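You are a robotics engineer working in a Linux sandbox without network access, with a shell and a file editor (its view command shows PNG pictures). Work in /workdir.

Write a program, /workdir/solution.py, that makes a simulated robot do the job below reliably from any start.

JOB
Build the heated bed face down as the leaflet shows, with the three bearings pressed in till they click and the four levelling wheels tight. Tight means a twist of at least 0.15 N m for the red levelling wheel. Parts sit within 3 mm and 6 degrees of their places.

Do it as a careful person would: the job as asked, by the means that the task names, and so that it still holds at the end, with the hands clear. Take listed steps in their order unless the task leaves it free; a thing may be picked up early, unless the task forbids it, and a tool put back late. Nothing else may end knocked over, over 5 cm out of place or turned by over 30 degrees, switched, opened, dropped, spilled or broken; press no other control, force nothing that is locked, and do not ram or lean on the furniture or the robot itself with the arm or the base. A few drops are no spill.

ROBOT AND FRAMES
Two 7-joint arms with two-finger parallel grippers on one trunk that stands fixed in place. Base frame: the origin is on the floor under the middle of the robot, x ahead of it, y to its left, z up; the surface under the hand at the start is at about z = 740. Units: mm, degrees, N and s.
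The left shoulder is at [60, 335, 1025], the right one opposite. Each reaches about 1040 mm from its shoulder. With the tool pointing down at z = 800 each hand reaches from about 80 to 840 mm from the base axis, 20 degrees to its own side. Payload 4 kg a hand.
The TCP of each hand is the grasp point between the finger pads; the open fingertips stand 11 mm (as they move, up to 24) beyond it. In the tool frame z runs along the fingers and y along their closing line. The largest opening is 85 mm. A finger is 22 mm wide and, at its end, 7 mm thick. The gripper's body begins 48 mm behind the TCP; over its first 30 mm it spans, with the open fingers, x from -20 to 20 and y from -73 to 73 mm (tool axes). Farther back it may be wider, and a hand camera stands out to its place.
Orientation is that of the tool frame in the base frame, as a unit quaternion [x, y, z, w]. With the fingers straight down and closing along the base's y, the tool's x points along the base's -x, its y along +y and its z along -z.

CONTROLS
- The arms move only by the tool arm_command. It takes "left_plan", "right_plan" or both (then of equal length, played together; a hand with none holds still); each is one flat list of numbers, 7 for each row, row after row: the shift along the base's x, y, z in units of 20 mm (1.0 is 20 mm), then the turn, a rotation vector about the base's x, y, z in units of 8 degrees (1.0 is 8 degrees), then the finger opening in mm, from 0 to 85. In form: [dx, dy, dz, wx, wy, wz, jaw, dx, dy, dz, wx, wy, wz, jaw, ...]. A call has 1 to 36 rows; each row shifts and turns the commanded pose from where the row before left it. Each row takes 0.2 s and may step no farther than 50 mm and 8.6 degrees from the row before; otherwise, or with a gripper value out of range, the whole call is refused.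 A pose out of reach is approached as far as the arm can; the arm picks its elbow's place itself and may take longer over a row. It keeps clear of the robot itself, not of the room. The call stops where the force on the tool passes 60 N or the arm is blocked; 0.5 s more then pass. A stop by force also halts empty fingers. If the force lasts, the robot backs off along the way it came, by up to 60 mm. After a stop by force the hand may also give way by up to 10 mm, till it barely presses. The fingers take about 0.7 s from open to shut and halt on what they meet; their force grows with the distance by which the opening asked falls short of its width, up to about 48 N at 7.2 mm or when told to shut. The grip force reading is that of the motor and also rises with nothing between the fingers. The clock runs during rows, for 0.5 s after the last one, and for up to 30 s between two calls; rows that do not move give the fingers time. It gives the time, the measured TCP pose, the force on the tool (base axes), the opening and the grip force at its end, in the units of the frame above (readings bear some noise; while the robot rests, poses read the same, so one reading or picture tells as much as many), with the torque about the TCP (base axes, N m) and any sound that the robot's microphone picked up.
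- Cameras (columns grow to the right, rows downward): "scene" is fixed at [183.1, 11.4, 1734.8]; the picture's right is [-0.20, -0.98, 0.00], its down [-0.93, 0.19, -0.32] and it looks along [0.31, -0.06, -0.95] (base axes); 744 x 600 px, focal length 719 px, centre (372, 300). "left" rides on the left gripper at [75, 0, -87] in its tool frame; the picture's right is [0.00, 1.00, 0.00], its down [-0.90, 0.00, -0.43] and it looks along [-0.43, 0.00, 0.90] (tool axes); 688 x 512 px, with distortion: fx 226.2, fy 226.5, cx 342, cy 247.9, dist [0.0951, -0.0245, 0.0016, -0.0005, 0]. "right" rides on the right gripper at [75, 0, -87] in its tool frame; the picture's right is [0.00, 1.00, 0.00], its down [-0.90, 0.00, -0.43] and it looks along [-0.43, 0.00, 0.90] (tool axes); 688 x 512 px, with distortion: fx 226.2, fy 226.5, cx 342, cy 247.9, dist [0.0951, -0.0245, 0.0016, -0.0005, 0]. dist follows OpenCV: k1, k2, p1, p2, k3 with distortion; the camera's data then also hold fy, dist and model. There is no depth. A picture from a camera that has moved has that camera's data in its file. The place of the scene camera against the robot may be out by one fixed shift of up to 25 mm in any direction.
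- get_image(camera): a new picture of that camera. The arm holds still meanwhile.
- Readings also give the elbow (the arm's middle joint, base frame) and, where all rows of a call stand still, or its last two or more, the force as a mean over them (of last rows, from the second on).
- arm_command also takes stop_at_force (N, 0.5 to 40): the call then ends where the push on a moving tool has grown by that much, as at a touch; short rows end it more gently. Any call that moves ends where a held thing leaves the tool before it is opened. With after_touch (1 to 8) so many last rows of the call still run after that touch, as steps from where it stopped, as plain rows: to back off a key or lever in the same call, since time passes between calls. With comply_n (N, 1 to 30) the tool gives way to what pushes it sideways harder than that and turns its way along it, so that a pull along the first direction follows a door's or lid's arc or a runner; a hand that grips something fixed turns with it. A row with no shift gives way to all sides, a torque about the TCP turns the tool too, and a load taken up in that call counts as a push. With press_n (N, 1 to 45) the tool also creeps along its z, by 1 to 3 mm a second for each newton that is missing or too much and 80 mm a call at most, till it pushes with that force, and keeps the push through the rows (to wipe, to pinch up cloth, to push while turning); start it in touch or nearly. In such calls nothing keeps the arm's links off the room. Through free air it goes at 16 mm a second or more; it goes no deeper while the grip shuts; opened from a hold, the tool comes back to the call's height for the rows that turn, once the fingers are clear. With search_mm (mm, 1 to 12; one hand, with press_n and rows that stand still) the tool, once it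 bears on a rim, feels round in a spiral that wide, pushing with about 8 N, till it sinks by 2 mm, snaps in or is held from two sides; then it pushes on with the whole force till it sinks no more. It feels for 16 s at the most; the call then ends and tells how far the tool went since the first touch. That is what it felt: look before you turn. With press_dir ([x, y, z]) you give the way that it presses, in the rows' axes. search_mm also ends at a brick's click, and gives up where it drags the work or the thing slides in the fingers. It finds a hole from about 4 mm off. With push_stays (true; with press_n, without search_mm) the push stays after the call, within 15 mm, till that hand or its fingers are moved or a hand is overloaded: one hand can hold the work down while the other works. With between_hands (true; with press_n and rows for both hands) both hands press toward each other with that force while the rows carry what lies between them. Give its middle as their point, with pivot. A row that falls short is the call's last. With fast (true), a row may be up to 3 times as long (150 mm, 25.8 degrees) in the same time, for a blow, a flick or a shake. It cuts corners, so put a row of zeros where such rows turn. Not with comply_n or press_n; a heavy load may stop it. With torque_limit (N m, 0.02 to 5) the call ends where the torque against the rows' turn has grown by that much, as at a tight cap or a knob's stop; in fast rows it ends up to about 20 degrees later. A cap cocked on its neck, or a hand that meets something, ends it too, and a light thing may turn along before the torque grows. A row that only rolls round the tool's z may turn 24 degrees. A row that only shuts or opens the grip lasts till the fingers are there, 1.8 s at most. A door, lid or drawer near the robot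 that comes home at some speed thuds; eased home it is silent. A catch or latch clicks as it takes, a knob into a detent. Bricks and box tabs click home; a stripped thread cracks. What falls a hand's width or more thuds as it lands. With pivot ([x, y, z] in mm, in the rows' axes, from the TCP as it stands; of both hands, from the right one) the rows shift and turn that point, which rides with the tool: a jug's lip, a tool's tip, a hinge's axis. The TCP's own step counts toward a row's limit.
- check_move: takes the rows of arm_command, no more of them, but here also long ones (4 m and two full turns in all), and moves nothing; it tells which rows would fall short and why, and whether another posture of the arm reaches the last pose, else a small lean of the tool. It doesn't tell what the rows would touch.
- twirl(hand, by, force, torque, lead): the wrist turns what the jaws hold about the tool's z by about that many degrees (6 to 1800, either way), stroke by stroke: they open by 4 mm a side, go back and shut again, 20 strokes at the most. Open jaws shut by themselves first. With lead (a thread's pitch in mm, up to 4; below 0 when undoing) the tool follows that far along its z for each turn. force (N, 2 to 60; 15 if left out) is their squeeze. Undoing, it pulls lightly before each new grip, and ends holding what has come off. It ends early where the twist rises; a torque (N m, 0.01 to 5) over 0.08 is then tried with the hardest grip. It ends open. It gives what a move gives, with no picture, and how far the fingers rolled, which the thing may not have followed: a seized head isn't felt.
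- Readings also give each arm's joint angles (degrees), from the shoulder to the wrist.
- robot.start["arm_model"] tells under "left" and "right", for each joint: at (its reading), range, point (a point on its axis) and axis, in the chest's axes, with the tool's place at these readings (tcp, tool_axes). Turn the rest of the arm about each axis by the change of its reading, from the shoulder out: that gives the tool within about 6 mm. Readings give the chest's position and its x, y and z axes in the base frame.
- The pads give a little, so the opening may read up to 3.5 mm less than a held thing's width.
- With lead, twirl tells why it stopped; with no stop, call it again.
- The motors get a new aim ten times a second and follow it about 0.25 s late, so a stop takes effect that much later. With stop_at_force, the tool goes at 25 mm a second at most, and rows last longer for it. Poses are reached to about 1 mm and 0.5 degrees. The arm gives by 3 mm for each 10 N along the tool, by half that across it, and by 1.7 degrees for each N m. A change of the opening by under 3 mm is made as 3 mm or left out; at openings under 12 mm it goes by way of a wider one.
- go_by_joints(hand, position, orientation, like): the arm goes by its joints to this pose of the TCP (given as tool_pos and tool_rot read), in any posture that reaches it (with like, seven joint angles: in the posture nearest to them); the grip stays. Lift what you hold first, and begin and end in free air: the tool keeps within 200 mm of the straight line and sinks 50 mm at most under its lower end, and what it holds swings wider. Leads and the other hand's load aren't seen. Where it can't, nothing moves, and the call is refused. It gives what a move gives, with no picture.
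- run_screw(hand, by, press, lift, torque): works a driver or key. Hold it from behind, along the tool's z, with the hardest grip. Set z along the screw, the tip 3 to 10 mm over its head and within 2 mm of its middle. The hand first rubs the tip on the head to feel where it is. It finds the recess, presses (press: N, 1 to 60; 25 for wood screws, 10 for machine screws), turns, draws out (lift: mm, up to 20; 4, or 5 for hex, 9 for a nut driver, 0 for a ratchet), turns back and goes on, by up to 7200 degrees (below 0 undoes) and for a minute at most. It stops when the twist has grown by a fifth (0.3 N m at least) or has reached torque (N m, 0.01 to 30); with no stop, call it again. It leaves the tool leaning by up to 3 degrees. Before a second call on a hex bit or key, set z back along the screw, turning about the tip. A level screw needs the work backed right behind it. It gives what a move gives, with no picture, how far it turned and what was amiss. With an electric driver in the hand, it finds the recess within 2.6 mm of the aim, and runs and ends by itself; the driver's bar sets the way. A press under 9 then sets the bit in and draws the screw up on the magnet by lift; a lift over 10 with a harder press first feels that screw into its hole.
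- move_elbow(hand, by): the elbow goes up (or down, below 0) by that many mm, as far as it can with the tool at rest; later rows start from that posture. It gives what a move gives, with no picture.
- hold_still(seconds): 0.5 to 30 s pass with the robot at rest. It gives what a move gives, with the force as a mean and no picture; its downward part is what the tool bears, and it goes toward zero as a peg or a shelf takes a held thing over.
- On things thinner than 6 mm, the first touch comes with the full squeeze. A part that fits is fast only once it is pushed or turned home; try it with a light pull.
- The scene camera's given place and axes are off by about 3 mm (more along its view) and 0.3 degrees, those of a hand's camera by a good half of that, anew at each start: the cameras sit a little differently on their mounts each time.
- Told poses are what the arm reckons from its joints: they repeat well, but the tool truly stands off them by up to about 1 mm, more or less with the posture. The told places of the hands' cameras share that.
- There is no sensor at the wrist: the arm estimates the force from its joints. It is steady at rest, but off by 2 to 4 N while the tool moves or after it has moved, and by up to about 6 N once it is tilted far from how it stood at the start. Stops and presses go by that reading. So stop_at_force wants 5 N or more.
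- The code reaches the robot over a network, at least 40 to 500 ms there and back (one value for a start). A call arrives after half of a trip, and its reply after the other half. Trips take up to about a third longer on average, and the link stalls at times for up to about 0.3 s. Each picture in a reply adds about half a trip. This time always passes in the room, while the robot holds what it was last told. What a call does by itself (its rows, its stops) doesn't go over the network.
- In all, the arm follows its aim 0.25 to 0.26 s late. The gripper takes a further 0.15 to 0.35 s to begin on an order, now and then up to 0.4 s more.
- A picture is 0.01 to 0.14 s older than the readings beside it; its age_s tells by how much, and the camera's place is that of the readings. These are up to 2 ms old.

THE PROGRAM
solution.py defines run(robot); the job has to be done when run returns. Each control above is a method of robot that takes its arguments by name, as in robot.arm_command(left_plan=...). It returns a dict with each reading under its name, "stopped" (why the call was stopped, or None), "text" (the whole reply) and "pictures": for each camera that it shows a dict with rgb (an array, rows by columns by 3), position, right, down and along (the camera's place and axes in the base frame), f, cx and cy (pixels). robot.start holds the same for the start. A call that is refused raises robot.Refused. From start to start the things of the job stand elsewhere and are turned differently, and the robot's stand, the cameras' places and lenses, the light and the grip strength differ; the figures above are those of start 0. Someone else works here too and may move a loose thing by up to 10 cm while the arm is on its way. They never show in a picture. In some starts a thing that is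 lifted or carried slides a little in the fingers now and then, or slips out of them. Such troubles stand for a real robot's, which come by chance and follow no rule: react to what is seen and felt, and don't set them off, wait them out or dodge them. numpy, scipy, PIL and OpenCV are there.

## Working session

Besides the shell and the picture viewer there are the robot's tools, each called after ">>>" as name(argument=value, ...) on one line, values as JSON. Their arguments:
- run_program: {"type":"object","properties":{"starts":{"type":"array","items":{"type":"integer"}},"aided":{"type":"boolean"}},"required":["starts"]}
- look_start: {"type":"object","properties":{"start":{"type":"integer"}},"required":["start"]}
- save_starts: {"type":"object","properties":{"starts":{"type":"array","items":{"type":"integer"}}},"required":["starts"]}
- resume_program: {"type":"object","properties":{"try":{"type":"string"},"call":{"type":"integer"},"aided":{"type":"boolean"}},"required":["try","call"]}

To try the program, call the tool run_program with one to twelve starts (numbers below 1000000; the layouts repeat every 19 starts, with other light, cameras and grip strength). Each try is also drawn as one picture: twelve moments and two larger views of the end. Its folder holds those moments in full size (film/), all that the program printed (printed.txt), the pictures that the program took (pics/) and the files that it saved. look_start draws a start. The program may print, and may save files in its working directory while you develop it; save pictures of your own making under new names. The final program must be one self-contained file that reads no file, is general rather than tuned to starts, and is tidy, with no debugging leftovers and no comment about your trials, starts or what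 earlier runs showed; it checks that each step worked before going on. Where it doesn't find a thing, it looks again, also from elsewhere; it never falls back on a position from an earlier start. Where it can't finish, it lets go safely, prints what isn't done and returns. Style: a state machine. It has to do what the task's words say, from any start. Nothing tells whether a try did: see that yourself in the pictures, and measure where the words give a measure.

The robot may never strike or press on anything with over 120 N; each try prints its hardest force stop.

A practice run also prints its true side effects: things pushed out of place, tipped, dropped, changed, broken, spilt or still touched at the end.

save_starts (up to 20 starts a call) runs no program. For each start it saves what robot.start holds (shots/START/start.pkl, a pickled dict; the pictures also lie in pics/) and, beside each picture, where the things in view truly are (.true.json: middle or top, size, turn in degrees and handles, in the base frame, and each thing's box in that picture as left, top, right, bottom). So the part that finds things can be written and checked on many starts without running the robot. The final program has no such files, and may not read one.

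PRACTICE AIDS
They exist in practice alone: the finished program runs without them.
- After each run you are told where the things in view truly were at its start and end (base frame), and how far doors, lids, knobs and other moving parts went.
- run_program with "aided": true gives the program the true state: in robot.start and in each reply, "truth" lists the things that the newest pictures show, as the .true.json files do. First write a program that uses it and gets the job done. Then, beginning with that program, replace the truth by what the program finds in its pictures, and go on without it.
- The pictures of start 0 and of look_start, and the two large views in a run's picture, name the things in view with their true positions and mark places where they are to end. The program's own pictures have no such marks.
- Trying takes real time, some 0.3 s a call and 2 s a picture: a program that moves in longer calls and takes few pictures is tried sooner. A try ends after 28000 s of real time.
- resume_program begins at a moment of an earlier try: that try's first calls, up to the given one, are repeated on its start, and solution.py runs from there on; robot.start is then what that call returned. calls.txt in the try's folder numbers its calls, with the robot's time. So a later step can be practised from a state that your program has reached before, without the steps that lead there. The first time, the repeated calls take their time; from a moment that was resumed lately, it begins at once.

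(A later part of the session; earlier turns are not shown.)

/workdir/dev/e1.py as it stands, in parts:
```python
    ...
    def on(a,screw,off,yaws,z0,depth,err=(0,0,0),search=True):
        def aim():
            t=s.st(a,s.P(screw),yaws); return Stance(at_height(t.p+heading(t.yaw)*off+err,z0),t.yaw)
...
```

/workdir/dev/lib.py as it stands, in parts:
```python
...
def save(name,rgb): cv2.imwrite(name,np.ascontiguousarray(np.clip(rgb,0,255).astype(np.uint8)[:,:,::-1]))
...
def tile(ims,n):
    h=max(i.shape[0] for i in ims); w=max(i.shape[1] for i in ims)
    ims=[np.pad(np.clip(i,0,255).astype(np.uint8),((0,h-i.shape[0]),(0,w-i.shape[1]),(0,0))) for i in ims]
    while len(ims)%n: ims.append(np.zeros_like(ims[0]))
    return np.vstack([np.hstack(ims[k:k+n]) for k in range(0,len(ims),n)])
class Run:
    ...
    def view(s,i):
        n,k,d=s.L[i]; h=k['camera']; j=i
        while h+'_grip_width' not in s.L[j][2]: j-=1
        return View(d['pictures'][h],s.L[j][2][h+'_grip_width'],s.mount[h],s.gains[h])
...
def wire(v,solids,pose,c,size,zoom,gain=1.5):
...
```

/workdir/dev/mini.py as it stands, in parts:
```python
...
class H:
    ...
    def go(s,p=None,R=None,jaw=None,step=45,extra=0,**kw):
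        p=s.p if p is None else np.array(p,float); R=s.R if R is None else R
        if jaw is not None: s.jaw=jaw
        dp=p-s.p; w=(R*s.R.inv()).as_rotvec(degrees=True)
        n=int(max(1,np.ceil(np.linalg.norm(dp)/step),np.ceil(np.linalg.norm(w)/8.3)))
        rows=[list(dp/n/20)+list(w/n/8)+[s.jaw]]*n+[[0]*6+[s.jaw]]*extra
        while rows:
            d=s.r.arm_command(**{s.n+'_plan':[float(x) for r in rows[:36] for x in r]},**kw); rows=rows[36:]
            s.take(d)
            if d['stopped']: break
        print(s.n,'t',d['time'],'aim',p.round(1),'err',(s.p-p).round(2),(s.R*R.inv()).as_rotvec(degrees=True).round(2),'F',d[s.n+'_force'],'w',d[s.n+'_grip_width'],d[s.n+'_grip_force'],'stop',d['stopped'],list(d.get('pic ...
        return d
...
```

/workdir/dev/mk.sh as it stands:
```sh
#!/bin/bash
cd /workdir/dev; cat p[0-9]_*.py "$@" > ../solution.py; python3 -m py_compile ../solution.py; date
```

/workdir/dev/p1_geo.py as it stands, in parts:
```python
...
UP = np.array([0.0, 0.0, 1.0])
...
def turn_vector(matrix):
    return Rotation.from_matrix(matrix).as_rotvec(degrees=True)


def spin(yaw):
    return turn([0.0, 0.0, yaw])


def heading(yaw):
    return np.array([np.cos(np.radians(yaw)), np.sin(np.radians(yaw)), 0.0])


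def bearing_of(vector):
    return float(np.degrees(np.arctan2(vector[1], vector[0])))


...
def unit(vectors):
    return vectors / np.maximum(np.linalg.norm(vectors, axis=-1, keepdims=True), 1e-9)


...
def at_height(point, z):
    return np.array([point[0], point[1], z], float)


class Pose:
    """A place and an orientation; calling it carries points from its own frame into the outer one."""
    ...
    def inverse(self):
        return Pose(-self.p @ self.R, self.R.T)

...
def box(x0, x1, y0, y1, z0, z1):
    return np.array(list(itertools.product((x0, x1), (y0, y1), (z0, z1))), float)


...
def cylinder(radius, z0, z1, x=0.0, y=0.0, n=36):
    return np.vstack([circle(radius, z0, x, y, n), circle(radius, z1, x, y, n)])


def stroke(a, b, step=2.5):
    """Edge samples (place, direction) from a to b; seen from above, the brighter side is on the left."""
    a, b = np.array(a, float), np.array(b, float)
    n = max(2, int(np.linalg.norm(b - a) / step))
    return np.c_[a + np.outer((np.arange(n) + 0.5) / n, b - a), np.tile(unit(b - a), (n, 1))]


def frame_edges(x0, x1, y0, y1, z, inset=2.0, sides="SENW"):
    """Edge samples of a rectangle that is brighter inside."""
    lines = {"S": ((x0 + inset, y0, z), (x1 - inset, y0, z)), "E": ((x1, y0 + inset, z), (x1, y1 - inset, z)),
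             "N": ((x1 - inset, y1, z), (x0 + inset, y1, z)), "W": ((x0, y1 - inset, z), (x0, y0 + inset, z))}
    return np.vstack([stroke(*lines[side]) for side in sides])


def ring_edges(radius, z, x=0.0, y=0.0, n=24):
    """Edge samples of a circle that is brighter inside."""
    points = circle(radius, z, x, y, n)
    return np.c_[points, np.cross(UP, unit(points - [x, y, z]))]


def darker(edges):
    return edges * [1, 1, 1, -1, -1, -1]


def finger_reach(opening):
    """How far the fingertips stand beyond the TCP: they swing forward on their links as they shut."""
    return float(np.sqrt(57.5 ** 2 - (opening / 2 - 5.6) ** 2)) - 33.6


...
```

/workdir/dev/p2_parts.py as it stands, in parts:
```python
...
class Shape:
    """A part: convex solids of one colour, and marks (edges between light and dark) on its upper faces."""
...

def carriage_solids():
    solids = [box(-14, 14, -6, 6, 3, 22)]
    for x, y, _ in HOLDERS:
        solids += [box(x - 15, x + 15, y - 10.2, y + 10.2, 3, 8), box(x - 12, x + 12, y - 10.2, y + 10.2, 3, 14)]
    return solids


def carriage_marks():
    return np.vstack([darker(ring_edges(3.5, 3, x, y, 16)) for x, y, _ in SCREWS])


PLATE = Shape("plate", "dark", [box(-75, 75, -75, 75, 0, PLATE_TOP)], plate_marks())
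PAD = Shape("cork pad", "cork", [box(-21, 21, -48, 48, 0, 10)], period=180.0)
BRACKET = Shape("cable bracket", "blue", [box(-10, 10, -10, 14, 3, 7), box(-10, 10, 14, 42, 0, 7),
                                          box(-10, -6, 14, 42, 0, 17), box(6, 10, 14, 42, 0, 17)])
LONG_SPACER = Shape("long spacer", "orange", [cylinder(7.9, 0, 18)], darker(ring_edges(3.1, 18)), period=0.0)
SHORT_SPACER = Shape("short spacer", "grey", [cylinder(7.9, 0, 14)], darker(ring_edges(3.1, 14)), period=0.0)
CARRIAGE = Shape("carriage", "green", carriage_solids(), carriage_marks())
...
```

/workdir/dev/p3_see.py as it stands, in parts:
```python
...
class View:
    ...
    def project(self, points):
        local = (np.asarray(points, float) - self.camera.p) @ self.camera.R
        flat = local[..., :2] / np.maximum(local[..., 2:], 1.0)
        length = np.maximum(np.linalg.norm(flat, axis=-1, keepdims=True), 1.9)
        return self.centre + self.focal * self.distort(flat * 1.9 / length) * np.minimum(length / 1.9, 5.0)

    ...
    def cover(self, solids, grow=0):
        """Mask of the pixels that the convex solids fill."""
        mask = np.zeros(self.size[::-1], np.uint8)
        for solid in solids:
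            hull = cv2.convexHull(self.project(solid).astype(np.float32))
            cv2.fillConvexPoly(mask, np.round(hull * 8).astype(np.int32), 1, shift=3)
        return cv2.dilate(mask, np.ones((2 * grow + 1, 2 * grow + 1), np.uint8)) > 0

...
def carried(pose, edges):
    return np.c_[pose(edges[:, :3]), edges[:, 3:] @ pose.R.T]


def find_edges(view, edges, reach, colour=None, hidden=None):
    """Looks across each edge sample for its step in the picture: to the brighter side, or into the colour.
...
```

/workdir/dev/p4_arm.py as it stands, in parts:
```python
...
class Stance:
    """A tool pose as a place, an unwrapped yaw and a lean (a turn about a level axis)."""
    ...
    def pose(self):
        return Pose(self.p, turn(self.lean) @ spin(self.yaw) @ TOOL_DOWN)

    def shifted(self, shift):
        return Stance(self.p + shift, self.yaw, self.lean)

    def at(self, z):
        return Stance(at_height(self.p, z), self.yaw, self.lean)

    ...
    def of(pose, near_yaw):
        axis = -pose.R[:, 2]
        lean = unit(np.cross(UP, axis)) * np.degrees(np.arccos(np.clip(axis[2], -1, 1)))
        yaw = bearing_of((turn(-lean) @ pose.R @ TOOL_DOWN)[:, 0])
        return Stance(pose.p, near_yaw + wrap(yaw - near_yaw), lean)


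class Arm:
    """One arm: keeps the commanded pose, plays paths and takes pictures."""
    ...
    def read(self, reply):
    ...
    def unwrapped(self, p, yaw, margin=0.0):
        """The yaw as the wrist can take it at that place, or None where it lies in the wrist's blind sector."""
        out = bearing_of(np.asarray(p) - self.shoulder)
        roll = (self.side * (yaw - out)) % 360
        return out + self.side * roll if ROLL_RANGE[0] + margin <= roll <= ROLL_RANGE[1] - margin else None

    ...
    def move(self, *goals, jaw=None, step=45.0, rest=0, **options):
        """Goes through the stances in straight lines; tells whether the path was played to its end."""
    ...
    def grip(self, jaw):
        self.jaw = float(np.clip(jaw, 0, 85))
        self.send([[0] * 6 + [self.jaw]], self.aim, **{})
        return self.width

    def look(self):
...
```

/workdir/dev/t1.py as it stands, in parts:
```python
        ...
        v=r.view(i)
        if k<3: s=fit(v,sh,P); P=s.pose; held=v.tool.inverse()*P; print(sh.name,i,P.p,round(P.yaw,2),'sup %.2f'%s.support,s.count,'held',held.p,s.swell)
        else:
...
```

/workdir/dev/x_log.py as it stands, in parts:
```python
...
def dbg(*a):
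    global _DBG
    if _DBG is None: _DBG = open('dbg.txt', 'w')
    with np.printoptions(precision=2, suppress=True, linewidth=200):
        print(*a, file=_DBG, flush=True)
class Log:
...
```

View /workdir/tmp/a.png

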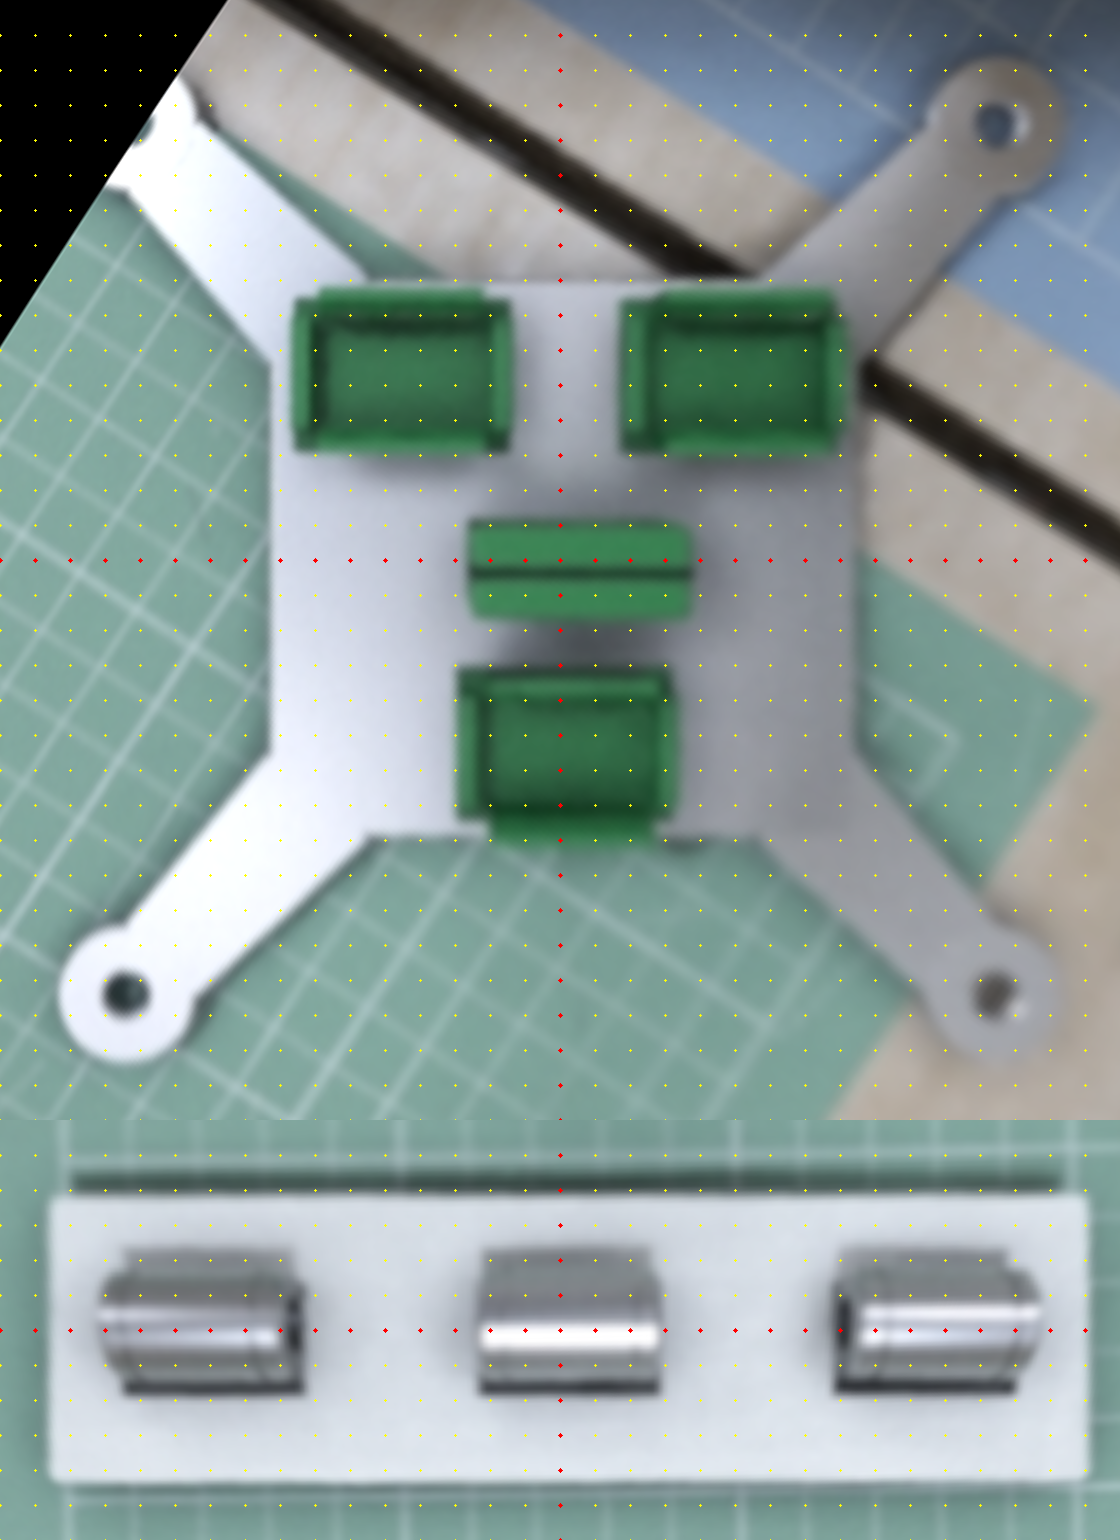

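```bash
cd /workdir/dev; python3 - <<'E'
s=open('p2_parts.py').read()
a=s.index('def carriage_marks'); b=s.index('PLATE = Shape')
s=s[:a]+'''def carriage_marks():
    eye = ring_edges(9.8, 3, 62, 62, 28)
    corner = np.vstack([stroke((42, 1, 3), (42, 26, 3)), stroke((43, 28.7, 3), (61.3, 51, 3)), eye[eye[:, 0] + eye[:, 1] > 116],
                        stroke((51.2, 60.7, 3), (29, 41, 3)), darker(ring_edges(3.3, 3, 62, 62, 16))])
    half = np.vstack([corner, darker(corner * [-1, 1, 1, -1, 1, 1])])
    return np.vstack([half, half * [-1, -1, 1, -1, -1, 1]])


'''+s[b:]
s=s.replace('box(x - 15, x + 15, y - 10.2, y + 10.2, 3, 8), box(x - 12, x + 12, y - 10.2, y + 10.2, 3, 14)','box(x - 15, x + 15, y - 10.5, y + 10.5, 3, 8), box(x - 11, x + 11, y - 10.5, y + 10.5, 3, 16)')
s+='''BEARING = Shape("bearing", "steel", [cylinder(7.5, -12, 12, n=24)[:, [2, 0, 1]] + 7.5 * UP], period=180.0)
TRAY = Shape("bearing tray", "white", [box(-74, 74, -20, 20, 0, 7)], frame_edges(-74, 74, -20.5, 20.5, 7), period=180.0)
'''
open('p2_parts.py','w').write(s)
E
cat > x_exp.py <<'E'

class X:
    def __init__(s,robot,P=Pose([577.5,24.5,740],spin(-92.6))):
        s.robot=robot=Log(robot); s.L=Arm(robot,'left'); s.R=Arm(robot,'right')
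        s.L.mount=np.array([-0.72,1.1,-0.7,0.04,-0.16,-0.01]); s.R.mount=np.array([-0.96,0.63,3.1,-0.24,-0.09,0.11])
        s.P=P; s.on=[]
    def truth(s,name): return [t for t in s.robot.truth if name in t['name']]
    def show(s,name): dbg('   truth',name,[(t['centre'],t['yaw'],t['tilt'],s.P.inverse()(t['centre']).round(1).tolist()) for t in s.truth(name)])
    def park(s,a): a.move(a.aim.at(max(a.aim.p[2],900)),Stance([400,420*a.side,1060],30*a.side))
    def go(s,a,st,safe=840,**kw): a.move(a.aim.at(max(safe,a.aim.p[2])),st.at(max(safe,st.p[2])),st,**kw)
    def st(s,a,p,yaws):
        ys=[y for y in (a.unwrapped(p,y) for y in yaws) if y is not None]
        return Stance(p,min(ys,key=lambda y:abs(y-a.aim.yaw)))
    def plate(s,v,extra=[]):
        hid=v.cover([(s.P*p)(q) for sh,p in s.on for q in sh.solids]+extra,2)
        f=fit(v,PLATE,s.P,freedom=(5,5,1,0.05,0.05,5),hidden=hid); d=f.pose.p-s.P.p
        dbg('  plate #%d'%s.robot.n,d,'dyaw %.2f'%(f.pose.yaw-s.P.yaw),'sup %.2f'%f.support,f.count,f.spread[[0,1,2,5]])
        s.P=Pose(at_height(f.pose.p,740),spin(f.pose.yaw)); return f.pose
    def pick(s,a,shape,pose,point,yaws,width,squeeze=8,spare=14,see=True):
        def stance(pose):
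            p=pose(point); return s.st(a,p+UP*finger_reach(width),[pose.yaw+y for y in yaws])
        g=stance(pose)
        s.go(a,g.at(815).shifted(heading(g.yaw)*60),jaw=width+spare); v=a.look()
        if see:
            f=fit(v,shape,pose); pose=f.pose; dbg('see #%d'%s.robot.n,shape.name,pose.p,pose.yaw,f.support)
        g=stance(pose)
        a.move(g.at(800),g,step=15); a.grip(width-squeeze); v=a.look(); held=v.tool.inverse()*pose
        if see:
            f=fit(v,shape,pose,freedom=(1.5,2,0.01,0.01,0.01,3 if shape.period else 0.01),frame=v.tool.R,reaches=(3,2,1.5)); h2=v.tool.inverse()*f.pose
            dbg('pick #%d'%s.robot.n,'w',a.width,a.reply[a.name+'_grip_force'],'F',a.force,'held',held.p,h2.p,f.support); held=h2
        a.move(g.at(825),step=15)
        return held
    def carry(s,a,held,target,yaws=None):
        if yaws is None:
            ops=[]
            T=target*held.inverse(); y=Stance.of(T,0).yaw
            return s.st(a,T.p,[y])
        g=s.st(a,target.p,yaws); return Stance(target.p-g.pose.R@held.p,g.yaw)
    def put(s,a,shape,held,local,yaws,rise,depth=0,stop=6):
        ys=lambda: None if yaws is None else [s.P.yaw+y for y in yaws]
        t=s.carry(a,held,s.P*local,ys()); s.go(a,t.shifted(UP*(rise+4)))
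        for k in range(6):
            v=a.look()
            if shape.colour in COLOURS:
                f=fit(v,shape,v.tool*held,freedom=(1,1,0.01,0.01,0.01,1 if shape.period else 0.01) if shape is not CARRIAGE else (1,1,1,1,1,1),frame=v.tool.R,reaches=(3,2,1.5)); h2=v.tool.inverse()*f.pose
                dbg('  held',h2.p-held.p,turn_vector(h2.R@held.R.T),'sup %.2f'%f.support)
                if shape is CARRIAGE: held=h2
            P=s.plate(v,[(v.tool*held)(q) for q in shape.solids]+([(v.tool*held)(box(-72,72,-72,72,0,3)*[.6,.6,1])] if shape is CARRIAGE else []))
            t=s.carry(a,held,P*local,ys())
            a.move(t.shifted(UP*(rise+1.5)))
            for j in range(3):
                e=a.measured.p-t.p
                if np.hypot(*e[:2])<0.35: break
                a.move(a.aim.shifted(-e*[1,1,0]))
            ok=a.move(a.aim.shifted(UP*-6),step=1,stop_at_force=stop); e2=a.measured.p-t.p
            dbg('  try',k,'err',e,e2,'ok',ok,'call',s.robot.n)
            if ok: break
            a.look(); a.move(a.aim.at(t.p[2]+rise+4))
        ok=a.move(a.aim.at(t.p[2]-depth),step=3,stop_at_force=8); dbg('  down',ok,a.measured.p-t.p,a.force)
        a.grip(a.width+8); a.move(a.aim.at(830)); a.look(); s.on.append((shape,local))
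E
cat > e2.py <<'E'
def run(robot):
    s=X(robot); L,R=s.L,s.R
    s.park(L); a=R
    for (c,yaw),x in zip([((647,-116),-116),((733,-287),-78)],(-30,30)):
        held=s.pick(a,PAD,Pose([*c,740],spin(yaw)),[0,0,3.5],(90,-90),42)
        ops=[Pose([x,0,3],spin(y)) for y in (0,180)]
        def cost(o):
            try: return abs(s.carry(a,held,s.P*o).yaw-a.aim.yaw)
            except ValueError: return 1e9
        s.put(a,PAD,held,min(ops,key=cost),None,5,1); s.show('pad')
    held=s.pick(a,BRACKET,Pose([421,-144,740],spin(-178))*Pose([0,-16,0]),[0,26,5],(90,),20)
    s.put(a,BRACKET,held,Pose([-62,62,0]),None,35,0); s.show('bracket')
    for c,scr in (((396,-12),(62,62)),((430,26),(62,-62))):
        held=s.pick(a,LONG_SPACER,Pose([*c,740]),[0,0,8],(60,-60,120,-120),16)
        s.put(a,LONG_SPACER,held,Pose([*scr,3]),[bearing_of(scr)+d for d in (-20,0,20)],35,-1); s.show('spacer')
    s.park(R); a=L
    held=s.pick(a,LONG_SPACER,Pose([425,249,740]),[0,0,8],(60,120),16)
    s.put(a,LONG_SPACER,held,Pose([-62,-62,3]),[-135],35,-1); s.show('spacer')
    held=s.pick(a,SHORT_SPACER,Pose([377,190,740]),[0,0,5],(60,120),16)
    s.put(a,SHORT_SPACER,held,Pose([-62,62,7]),[90],31,-1); s.show('spacer'); s.show('bracket')
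    dbg('spacers done',s.robot.n,s.P.p,s.P.yaw)
    held=s.pick(a,CARRIAGE,Pose([677,240,740],spin(-70)),[0,0,6],(90,),28)
    s.put(a,CARRIAGE,held,Pose([0,0,21]),None,17,0.5); s.show('carriage'); s.show('plate'); s.show('bracket')
    dbg('carriage done',s.robot.n,s.P.p,s.P.yaw)
    for d in (0,):
        B=Pose([498,252,740],spin(-67))
        for y in (23,113):
            g=s.st(a,B.p,[y]); s.go(a,g.at(800).shifted(heading(g.yaw)*75)); a.look()
    dbg('end',s.robot.n)
E
./mk.sh x_log.py x_exp.py e2.py
```

```text
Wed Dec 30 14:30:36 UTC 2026
```

>>> run_program(starts=[17], aided=true)

```text
start 17: the program ran to its end; ended at 199 s after 149 calls; force stops 0; side effects: none; picture: runs/008_start17/film.png
truly, at the start (base frame, mm): heated bed plate middle [578.0, 25.0, 759.0], turned -93.0 degrees; cork pad middle [647.0, -116.0, 745.0], turned -116.0 degrees; cork pad middle [733.0, -287.0, 745.0], turned -78.0 degrees; cable bracket middle [421.0, -144.0, 748.0], turned -178.0 degrees; short spacer middle [377.0, 190.0, 747.0], turned -126.0 degrees; long spacer middle [430.0, 26.0, 749.0], turned 133.0 degrees; long spacer middle [425.0, 249.0, 749.0], turned 2.0 degrees; long spacer middle [396.0, -12.0, 749.0], turned -100.0 degrees; bed carriage middle [677.0, 240.0, 751.0], turned -70.0 degrees; red levelling wheel middle [524.0, -277.0, 747.0], turned 155.0 degrees; red levelling wheel middle [634.0, -203.0, 747.0], turned -87.0 degrees; red levelling wheel middle [532.0, -175.0, 747.0], turned -48.0 degrees; red levelling wheel middle [735.0, -18.0, 747.0], turned -117.0 degrees; linear bearing middle [478.0, 298.0, 752.0], turned -67.0 degrees; linear bearing middle [498.0, 252.0, 752.0], turned -67.0 degrees; linear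 bearing middle [518.0, 206.0, 752.0], turned -67.0 degrees
truly, at the end (base frame, mm): heated bed plate middle [578.0, 25.0, 759.0], turned -92.0 degrees; cork pad middle [579.0, 55.0, 748.0], turned -92.0 degrees; cork pad middle [577.0, -5.0, 748.0], turned -92.0 degrees; cable bracket middle [659.0, 84.0, 749.0], turned -93.0 degrees; short spacer middle [642.0, 85.0, 754.0], turned 110.0 degrees; long spacer middle [514.0, -34.0, 752.0], turned 77.0 degrees; long spacer middle [518.0, 89.0, 752.0], turned 72.0 degrees; long spacer middle [637.0, -39.0, 752.0], turned -107.0 degrees; bed carriage middle [577.0, 25.0, 772.0], turned -92.0 degrees; red levelling wheel middle [524.0, -277.0, 747.0], turned 155.0 degrees; red levelling wheel middle [634.0, -203.0, 747.0], turned -87.0 degrees; red levelling wheel middle [532.0, -175.0, 747.0], turned -48.0 degrees; red levelling wheel middle [735.0, -18.0, 747.0], turned -117.0 degrees; linear bearing middle [478.0, 298.0, 752.0], turned -67.0 degrees; linear bearing middle [498.0, 252.0, 752.0], turned -67.0 degrees; linear bearing middle [518.0, 206.0, 752.0], turned -67.0 degrees
```

```bash
cd /workdir; cut -c1-230 runs/008_start17/dbg.txt | grep -v stop_at
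```

```text
see #3 cork pad [ 646.76 -116.2   740.  ] -116.43485586978942 0.95
pick #6 w 42.0 39.5 F [-0.6  0.2  0.6] held [ 0.29  0.01 25.61] [-0.05 -0.21 25.61] 0.96
  held [-0.    0.07  0.  ] [-0.    0.    0.04] sup 0.88
  plate #9 [ 0.55 -0.45  0.4 ] dyaw -0.09 sup 0.98 229 [0.05 0.07 0.1  0.05]
  try 0 err [0.45 0.06 6.45] [ 0.05 -1.04  0.45] ok True call 14
  down True [-0.05  0.16 -0.35] [-0.4  1.2  0.4]
   truth pad [([579.0, 55.0, 748.0], -92.0, 0, [-31.0, -0.5, 8.0]), ([733.0, -287.0, 745.0], -78.0, 0, [303.4, 169.4, 5.0])]
see #20 cork pad [ 733.25 -287.46  740.  ] -78.50406187871644 0.90625
pick #23 w 42.0 38.8 F [-0.3  1.9  1.6] held [ 0.2   0.93 25.79] [ 0.4  -0.33 25.79] 0.8951612903225806
  held [-0.07  0.07 -0.  ] [ 0.   -0.   -0.02] sup 0.77
  plate #26 [0.56 0.74 0.31] dyaw -0.10 sup 0.97 159 [0.06 0.08 0.16 0.06]
  try 0 err [-0.27 -0.84  6.49] [-0.17  0.26  0.39] ok True call 31
  down True [-0.27  0.36 -0.31] [-0.5  0.1  0.9]
   truth pad [([579.0, 55.0, 748.0], -92.0, 0, [-30.2, -1.1, 8.0]), ([577.0, -5.0, 748.0], -93.0, 0, [29.8, -0.2, 8.0])]
see #37 cable bracket [ 420.24 -129.29  740.  ] -178.2440803843542 0.9516129032258065
pick #40 w 19.9 39.8 F [-0.7  0.2  0.6] held [26.34  0.7  28.7 ] [26.46 -0.16 28.7 ] 0.8571428571428571
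  #42 t=56.9 arm_command {} r [661.3, 75.3, 840.1] F [-0.2, 1.3, 0.3] T [-0.27, -0.09, 0.09] w 19.9 | right hand out of reach, approached as far as the arm can: row 12 (row 12: joint 4 at its end (1 is at the shoulder); short by 1
  held [ 0.    0.04 -0.  ] [-0.   -0.    0.68] sup 0.78
  plate #43 [-0.65  0.01  0.71] dyaw 0.10 sup 0.99 191 [0.1  0.06 0.17 0.07]
  #44 t=58.7 arm_command {} r [664.7, 79.3, 817.8] F [0.0, 0.9, -0.8] T [-0.37, 0.12, 0.13] w 19.9 | right hand out of reach, approached as far as the arm can: row 1 (row 1: joint 4 at its end (1 is at the shoulder); short by 12.0
  #46 t=63.9 arm_command {} r [665.5, 81.0, 815.9] F [-0.1, 0.0, -0.6] T [-0.2, 0.15, 0.19] w 19.9 | right hand out of reach, approached as far as the arm can: row 1 (row 1: joint 4 at its end (1 is at the shoulder); short by 5.0 
  try 0 err [-2.7  -1.76 46.64] [-0.9   0.74 41.04] ok True call 48
  down True [-0.    0.94  0.44] [-2.   0.8  0.7]
   truth bracket [([658.0, 85.0, 749.0], -93.0, 0, [-63.9, 77.1, 9.0])]
  #53 t=74.8 arm_command {} r [665.9, 82.7, 829.3] F [-0.4, 1.1, 0.7] T [-0.19, 0.07, 0.14] w 31.2 | right hand out of reach, approached as far as the arm can: row 1 (row 1: joint 4 at its end (1 is at the shoulder); short by 11.0
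see #54 long spacer [396. -12. 740.] 0.0 0.0
pick #57 w 14.1 39.8 F [-1.2  0.7  0.9] held [ 0.1  -0.99 31.65] [-0.82 -0.02 31.65] 0.8888888888888888
  held [ 0.05 -0.12  0.  ] [-0. -0. -0.] sup 0.91
  plate #60 [-0.46  0.74  0.02] dyaw 0.28 sup 1.00 198 [0.07 0.05 0.13 0.07]
  try 0 err [-0.08  0.12 36.43] [ 0.22  0.22 30.33] ok True call 62
  down True [0.12 0.12 0.63] [-0.6  0.9  0.5]
   truth spacer [([377.0, 190.0, 747.0], -126.0, 0, [-155.9, -207.3, 7.0]), ([430.0, 26.0, 749.0], 133.0, 0, [5.8, -147.4, 9.0]), ([425.0, 249.0, 749.0], 2.0, 0, [-216.8, -161.8, 9.0]), ([637.0, -38.0, 752.0], -107.0, 0, [61.0, 62
see #68 long spacer [430.49  24.9  740.  ] -4.2221715992209023e-07 1.0
pick #71 w 13.7 39.8 F [-1.   1.3  0. ] held [ 0.15 -0.51 32.21] [-0.07 -0.23 32.21] 0.9423076923076923
  held [ 0.12 -0.01  0.  ] [ 0. -0.  0.] sup 0.90
  plate #74 [ 0.26 -0.43  0.01] dyaw -0.09 sup 1.00 203 [0.07 0.05 0.16 0.06]
  try 0 err [ 0.43  0.31 37.06] [-0.27  0.01 30.56] ok True call 79
  down True [-0.27  0.11  0.06] [ 0.2  1.  -0.7]
   truth spacer [([377.0, 190.0, 747.0], -126.0, 0, [-155.9, -207.8, 7.0]), ([513.0, -33.0, 752.0], 77.0, 0, [60.9, -62.2, 12.0]), ([425.0, 249.0, 749.0], 2.0, 0, [-217.0, -162.4, 9.0]), ([637.0, -38.0, 752.0], -107.0, 0, [60.5, 6
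see #86 long spacer [424.67 248.35 740.  ] -2.088393753600746e-06 1.0
pick #89 w 13.7 39.8 F [-1.8 -1.7  3.8] held [ 0.08 -0.06 30.88] [-0.52 -0.06 30.88] 0.6538461538461539
  held [0.22 0.21 0.  ] [-0. -0.  0.] sup 0.85
  plate #92 [-1.1   0.6   0.05] dyaw 0.33 sup 1.00 184 [0.07 0.05 0.17 0.07]
  try 0 err [-0.66 -0.12 36.23] [ 0.84  0.18 34.13] ok False call 97
  held [0.24 0.14 0.  ] [ 0. -0. -0.] sup 0.95
  plate #100 [ 0.59 -0.43  0.29] dyaw -0.06 sup 1.00 180 [0.08 0.05 0.18 0.07]
  try 1 err [-0.   -0.14 36.83] [-0.    0.06 33.83] ok False call 102
  held [0.27 0.14 0.  ] [ 0. -0. -0.] sup 0.95
  plate #105 [ 0.03 -0.09  0.36] dyaw 0.02 sup 1.00 182 [0.08 0.05 0.18 0.07]
  try 2 err [ 0.14  0.08 37.2 ] [-0.06  0.18 30.7 ] ok True call 107
  down True [-0.46  0.08  0.3 ] [-0.7 -0.8  1.2]
   truth spacer [([377.0, 190.0, 747.0], -126.0, 0, [-156.9, -206.5, 7.0]), ([514.0, -34.0, 752.0], 77.0, 0, [61.6, -60.9, 12.0]), ([519.0, 90.0, 752.0], 72.0, 0, [-62.5, -60.7, 12.0]), ([637.0, -39.0, 752.0], -107.0, 0, [61.8, 62
see #113 short spacer [375.93 189.76 740.  ] -2.260498707510938e-06 0.8888888888888888
pick #116 w 13.1 25.1 F [-0.7 -1.8 -0.1] held [ 0.08 -0.38 28.78] [-0.27 -0.08 28.78] 0.6470588235294118
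  held [0.04 0.22 0.  ] [ 0. -0.  0.] sup 0.73
  plate #119 [-0.15 -0.52 -0.07] dyaw -0.03 sup 1.00 178 [0.09 0.06 0.14 0.07]
  try 0 err [-0.54 -0.01 32.68] [ 0.56 -0.41 26.18] ok True call 124
  down True [-0.04  0.39  1.58] [ 2.  -2.3  2.7]
   truth spacer [([642.0, 85.0, 754.0], 110.0, 0, [-62.8, 62.5, 14.0]), ([514.0, -34.0, 752.0], 77.0, 0, [61.1, -60.8, 12.0]), ([518.0, 89.0, 752.0], 72.0, 0, [-62.0, -61.6, 12.0]), ([637.0, -39.0, 752.0], -107.0, 0, [61.3, 62.3, 
   truth bracket [([659.0, 84.0, 749.0], -93.0, 0, [-62.5, 79.5, 9.0])]
spacers done 128 [577.13  24.68 740.  ] -92.24535006545894
see #130 carriage [676.44 239.53 740.  ] -69.8068321440996 0.878748370273794
pick #133 w 27.9 39.1 F [-1.8 -0.3  0.4] held [-0.18  0.32 29.43] [-0.35  0.04 29.43] 0.6698113207547169
  held [0.19 0.04 0.45] [-0.1   1.09 -0.01] sup 0.70
  plate #136 [-0.32  0.3   0.58] dyaw 0.11 sup 0.89 134 [0.07 0.09 0.29 0.08]
  try 0 err [-0.7  -0.66 18.42] [ 0.6   0.14 12.72] ok True call 141
  down True [ 0.2  -0.16 -0.48] [-1.1 -1.3 -0.1]
   truth carriage [([577.0, 25.0, 772.0], -92.0, 0, [-0.0, 0.2, 32.0])]
   truth plate [([578.0, 25.0, 759.0], -92.0, 0, [-0.1, 1.2, 19.0])]
   truth bracket [([659.0, 84.0, 749.0], -93.0, 0, [-62.0, 79.9, 9.0])]
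carriage done 145 [576.82  24.97 740.  ] -92.13625509628785
end 149
```

View /workdir/runs/008_start17/film.png

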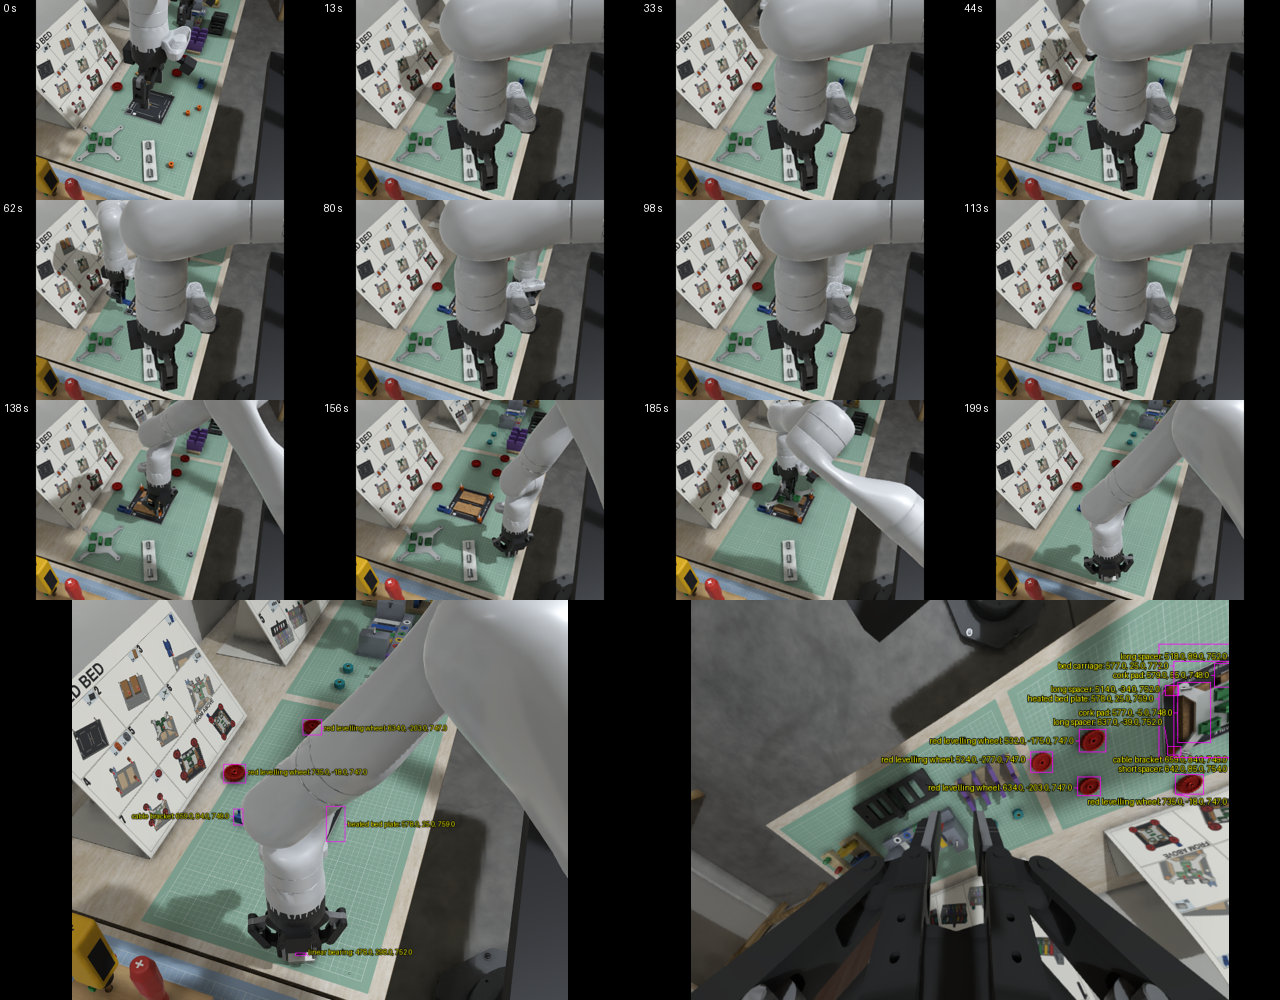

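```bash
cd /workdir/dev; cat > /tmp/s.py <<'E'
import sys; sys.path.insert(0,'/workdir/dev')
from lib import *
r=Run('/workdir/runs/008_start17'); r.mount={'left':np.array([-0.72,1.1,-0.7,0.04,-0.16,-0.01]),'right':np.array([-0.96,0.63,3.1,-0.24,-0.09,0.11])}
print(r.pics[-8:])
ims=[cv2.resize(r.view(i).rgb[:380,60:630]*1.2,None,fx=1.5,fy=1.5,interpolation=cv2.INTER_CUBIC) for i in (133,136,145,147,149,119)]
save('/workdir/tmp/a.png',tile(ims,2))
E
python3 /tmp/s.py
```

```text
[119, 128, 130, 133, 136, 145, 147, 149]
```

View /workdir/tmp/a.png

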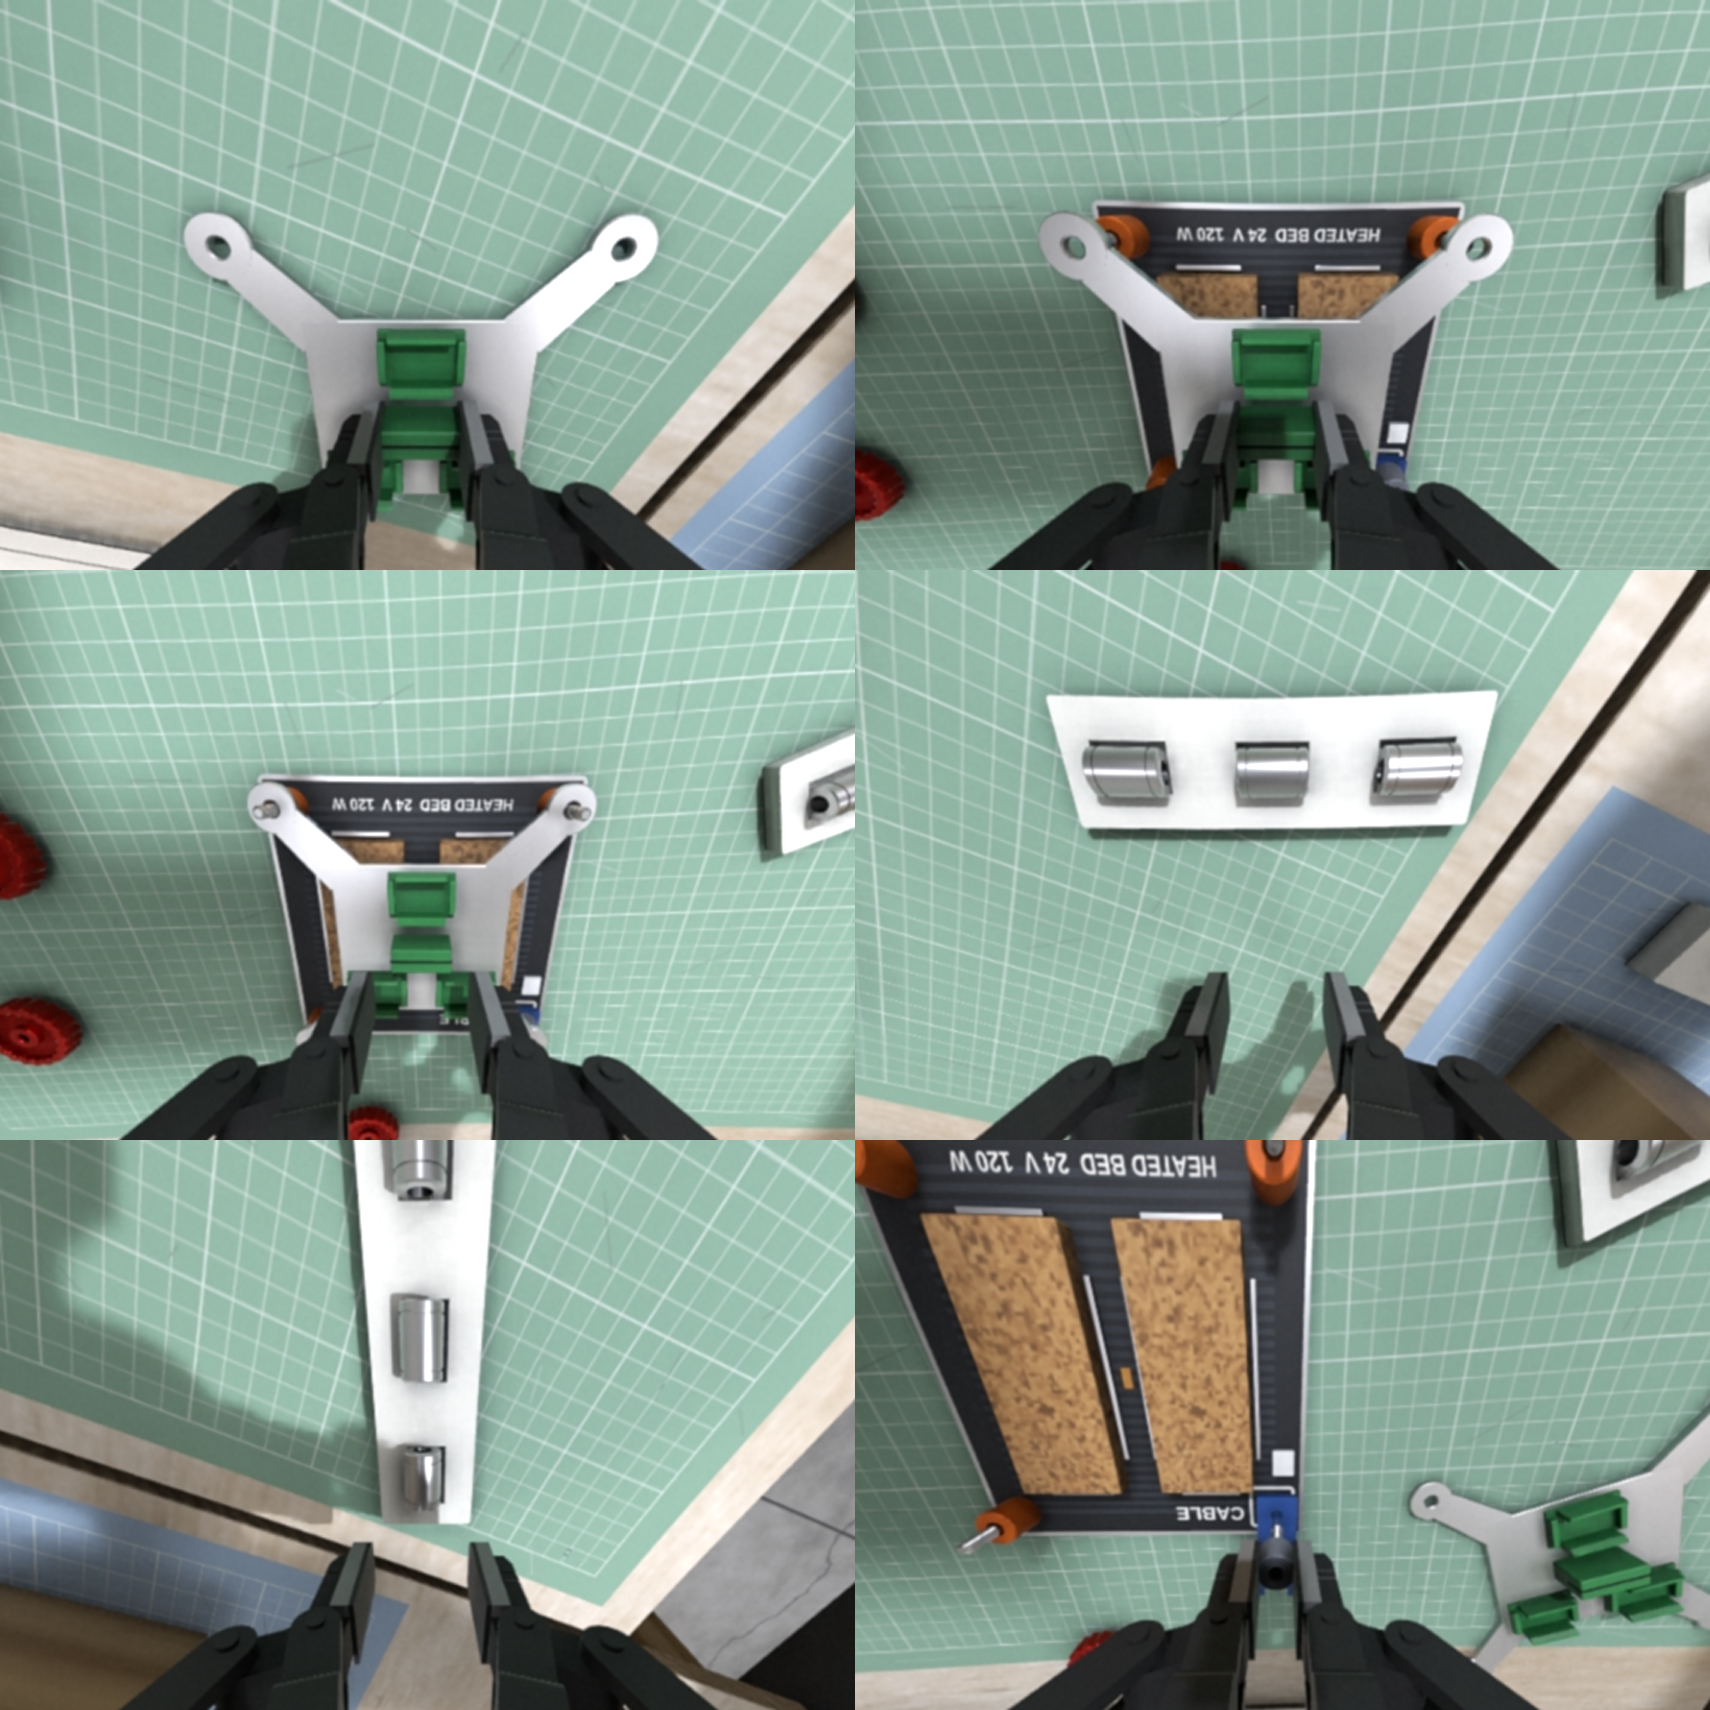

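```bash
cd /workdir/dev; cat > /tmp/s.py <<'E'
import sys; sys.path.insert(0,'/workdir/dev')
from lib import *
r=Run('/workdir/runs/008_start17'); r.mount={'left':np.array([-0.72,1.1,-0.7,0.04,-0.16,-0.01]),'right':np.array([-0.96,0.63,3.1,-0.24,-0.09,0.11])}
V=[r.view(i) for i in (147,149,145,119,113,86)]
x=np.array([498,252,-67,74,20.5,8.])
def E(x): return carried(Pose([x[0],x[1],740],spin(x[2])),np.vstack([np.c_[np.linspace(a,b,30),np.tile(unit(np.subtract(b,a)),(30,1))] for a,b in (((-x[3]+3,-x[4],x[5]),(x[3]-3,-x[4],x[5])),((x[3],-x[4]+3,x[5]),(x[3],x[4]-3,x[5])),((x[3]-3,x[4],x[5]),(-x[3]+3,x[4],x[5])),((-x[3],x[4]-3,x[5]),(-x[3],-x[4]+3,x[5])))]))
for reach in (7,5,3,2):
    F=[find_edges(v,E(x),reach) for v in V]
    o=least_squares(lambda x:np.concatenate([((v.project(E(x)[f,:3])-px[f])*n[f]).sum(1) for v,(s,f,px,n) in zip(V,F)]),x,loss='cauchy',f_scale=0.5); x=o.x
print(x,np.median(abs(o.fun)),[f[1].sum() for f in F])
P=Pose([x[0],x[1],740],spin(x[2]))
B=[BEARING.solids[0]+[d,0,4.5] for d in (-50,0,50)]
ims=[]
for v,c,size in ((V[0],[0,0,10],70),(V[1],[0,0,10],80),(V[2],[50,0,10],90),(V[1],[-50,0,10],80),(V[0],[50,0,10],80),(V[4],[0,0,10],120)):
    ims+=[wire(v,[],P,c,size,420/size,1),wire(v,B+[box(-x[3],x[3],-x[4],x[4],0,x[5])],P,c,size,420/size,1)]
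save('/workdir/tmp/a.png',tile(ims,4))
E
python3 /tmp/s.py
```

```text
[496.05 251.07 -66.65  73.18  20.08   9.18] 0.19940628742486646 [np.int64(120), np.int64(61), np.int64(53), np.int64(33), np.int64(85), np.int64(103)]
```

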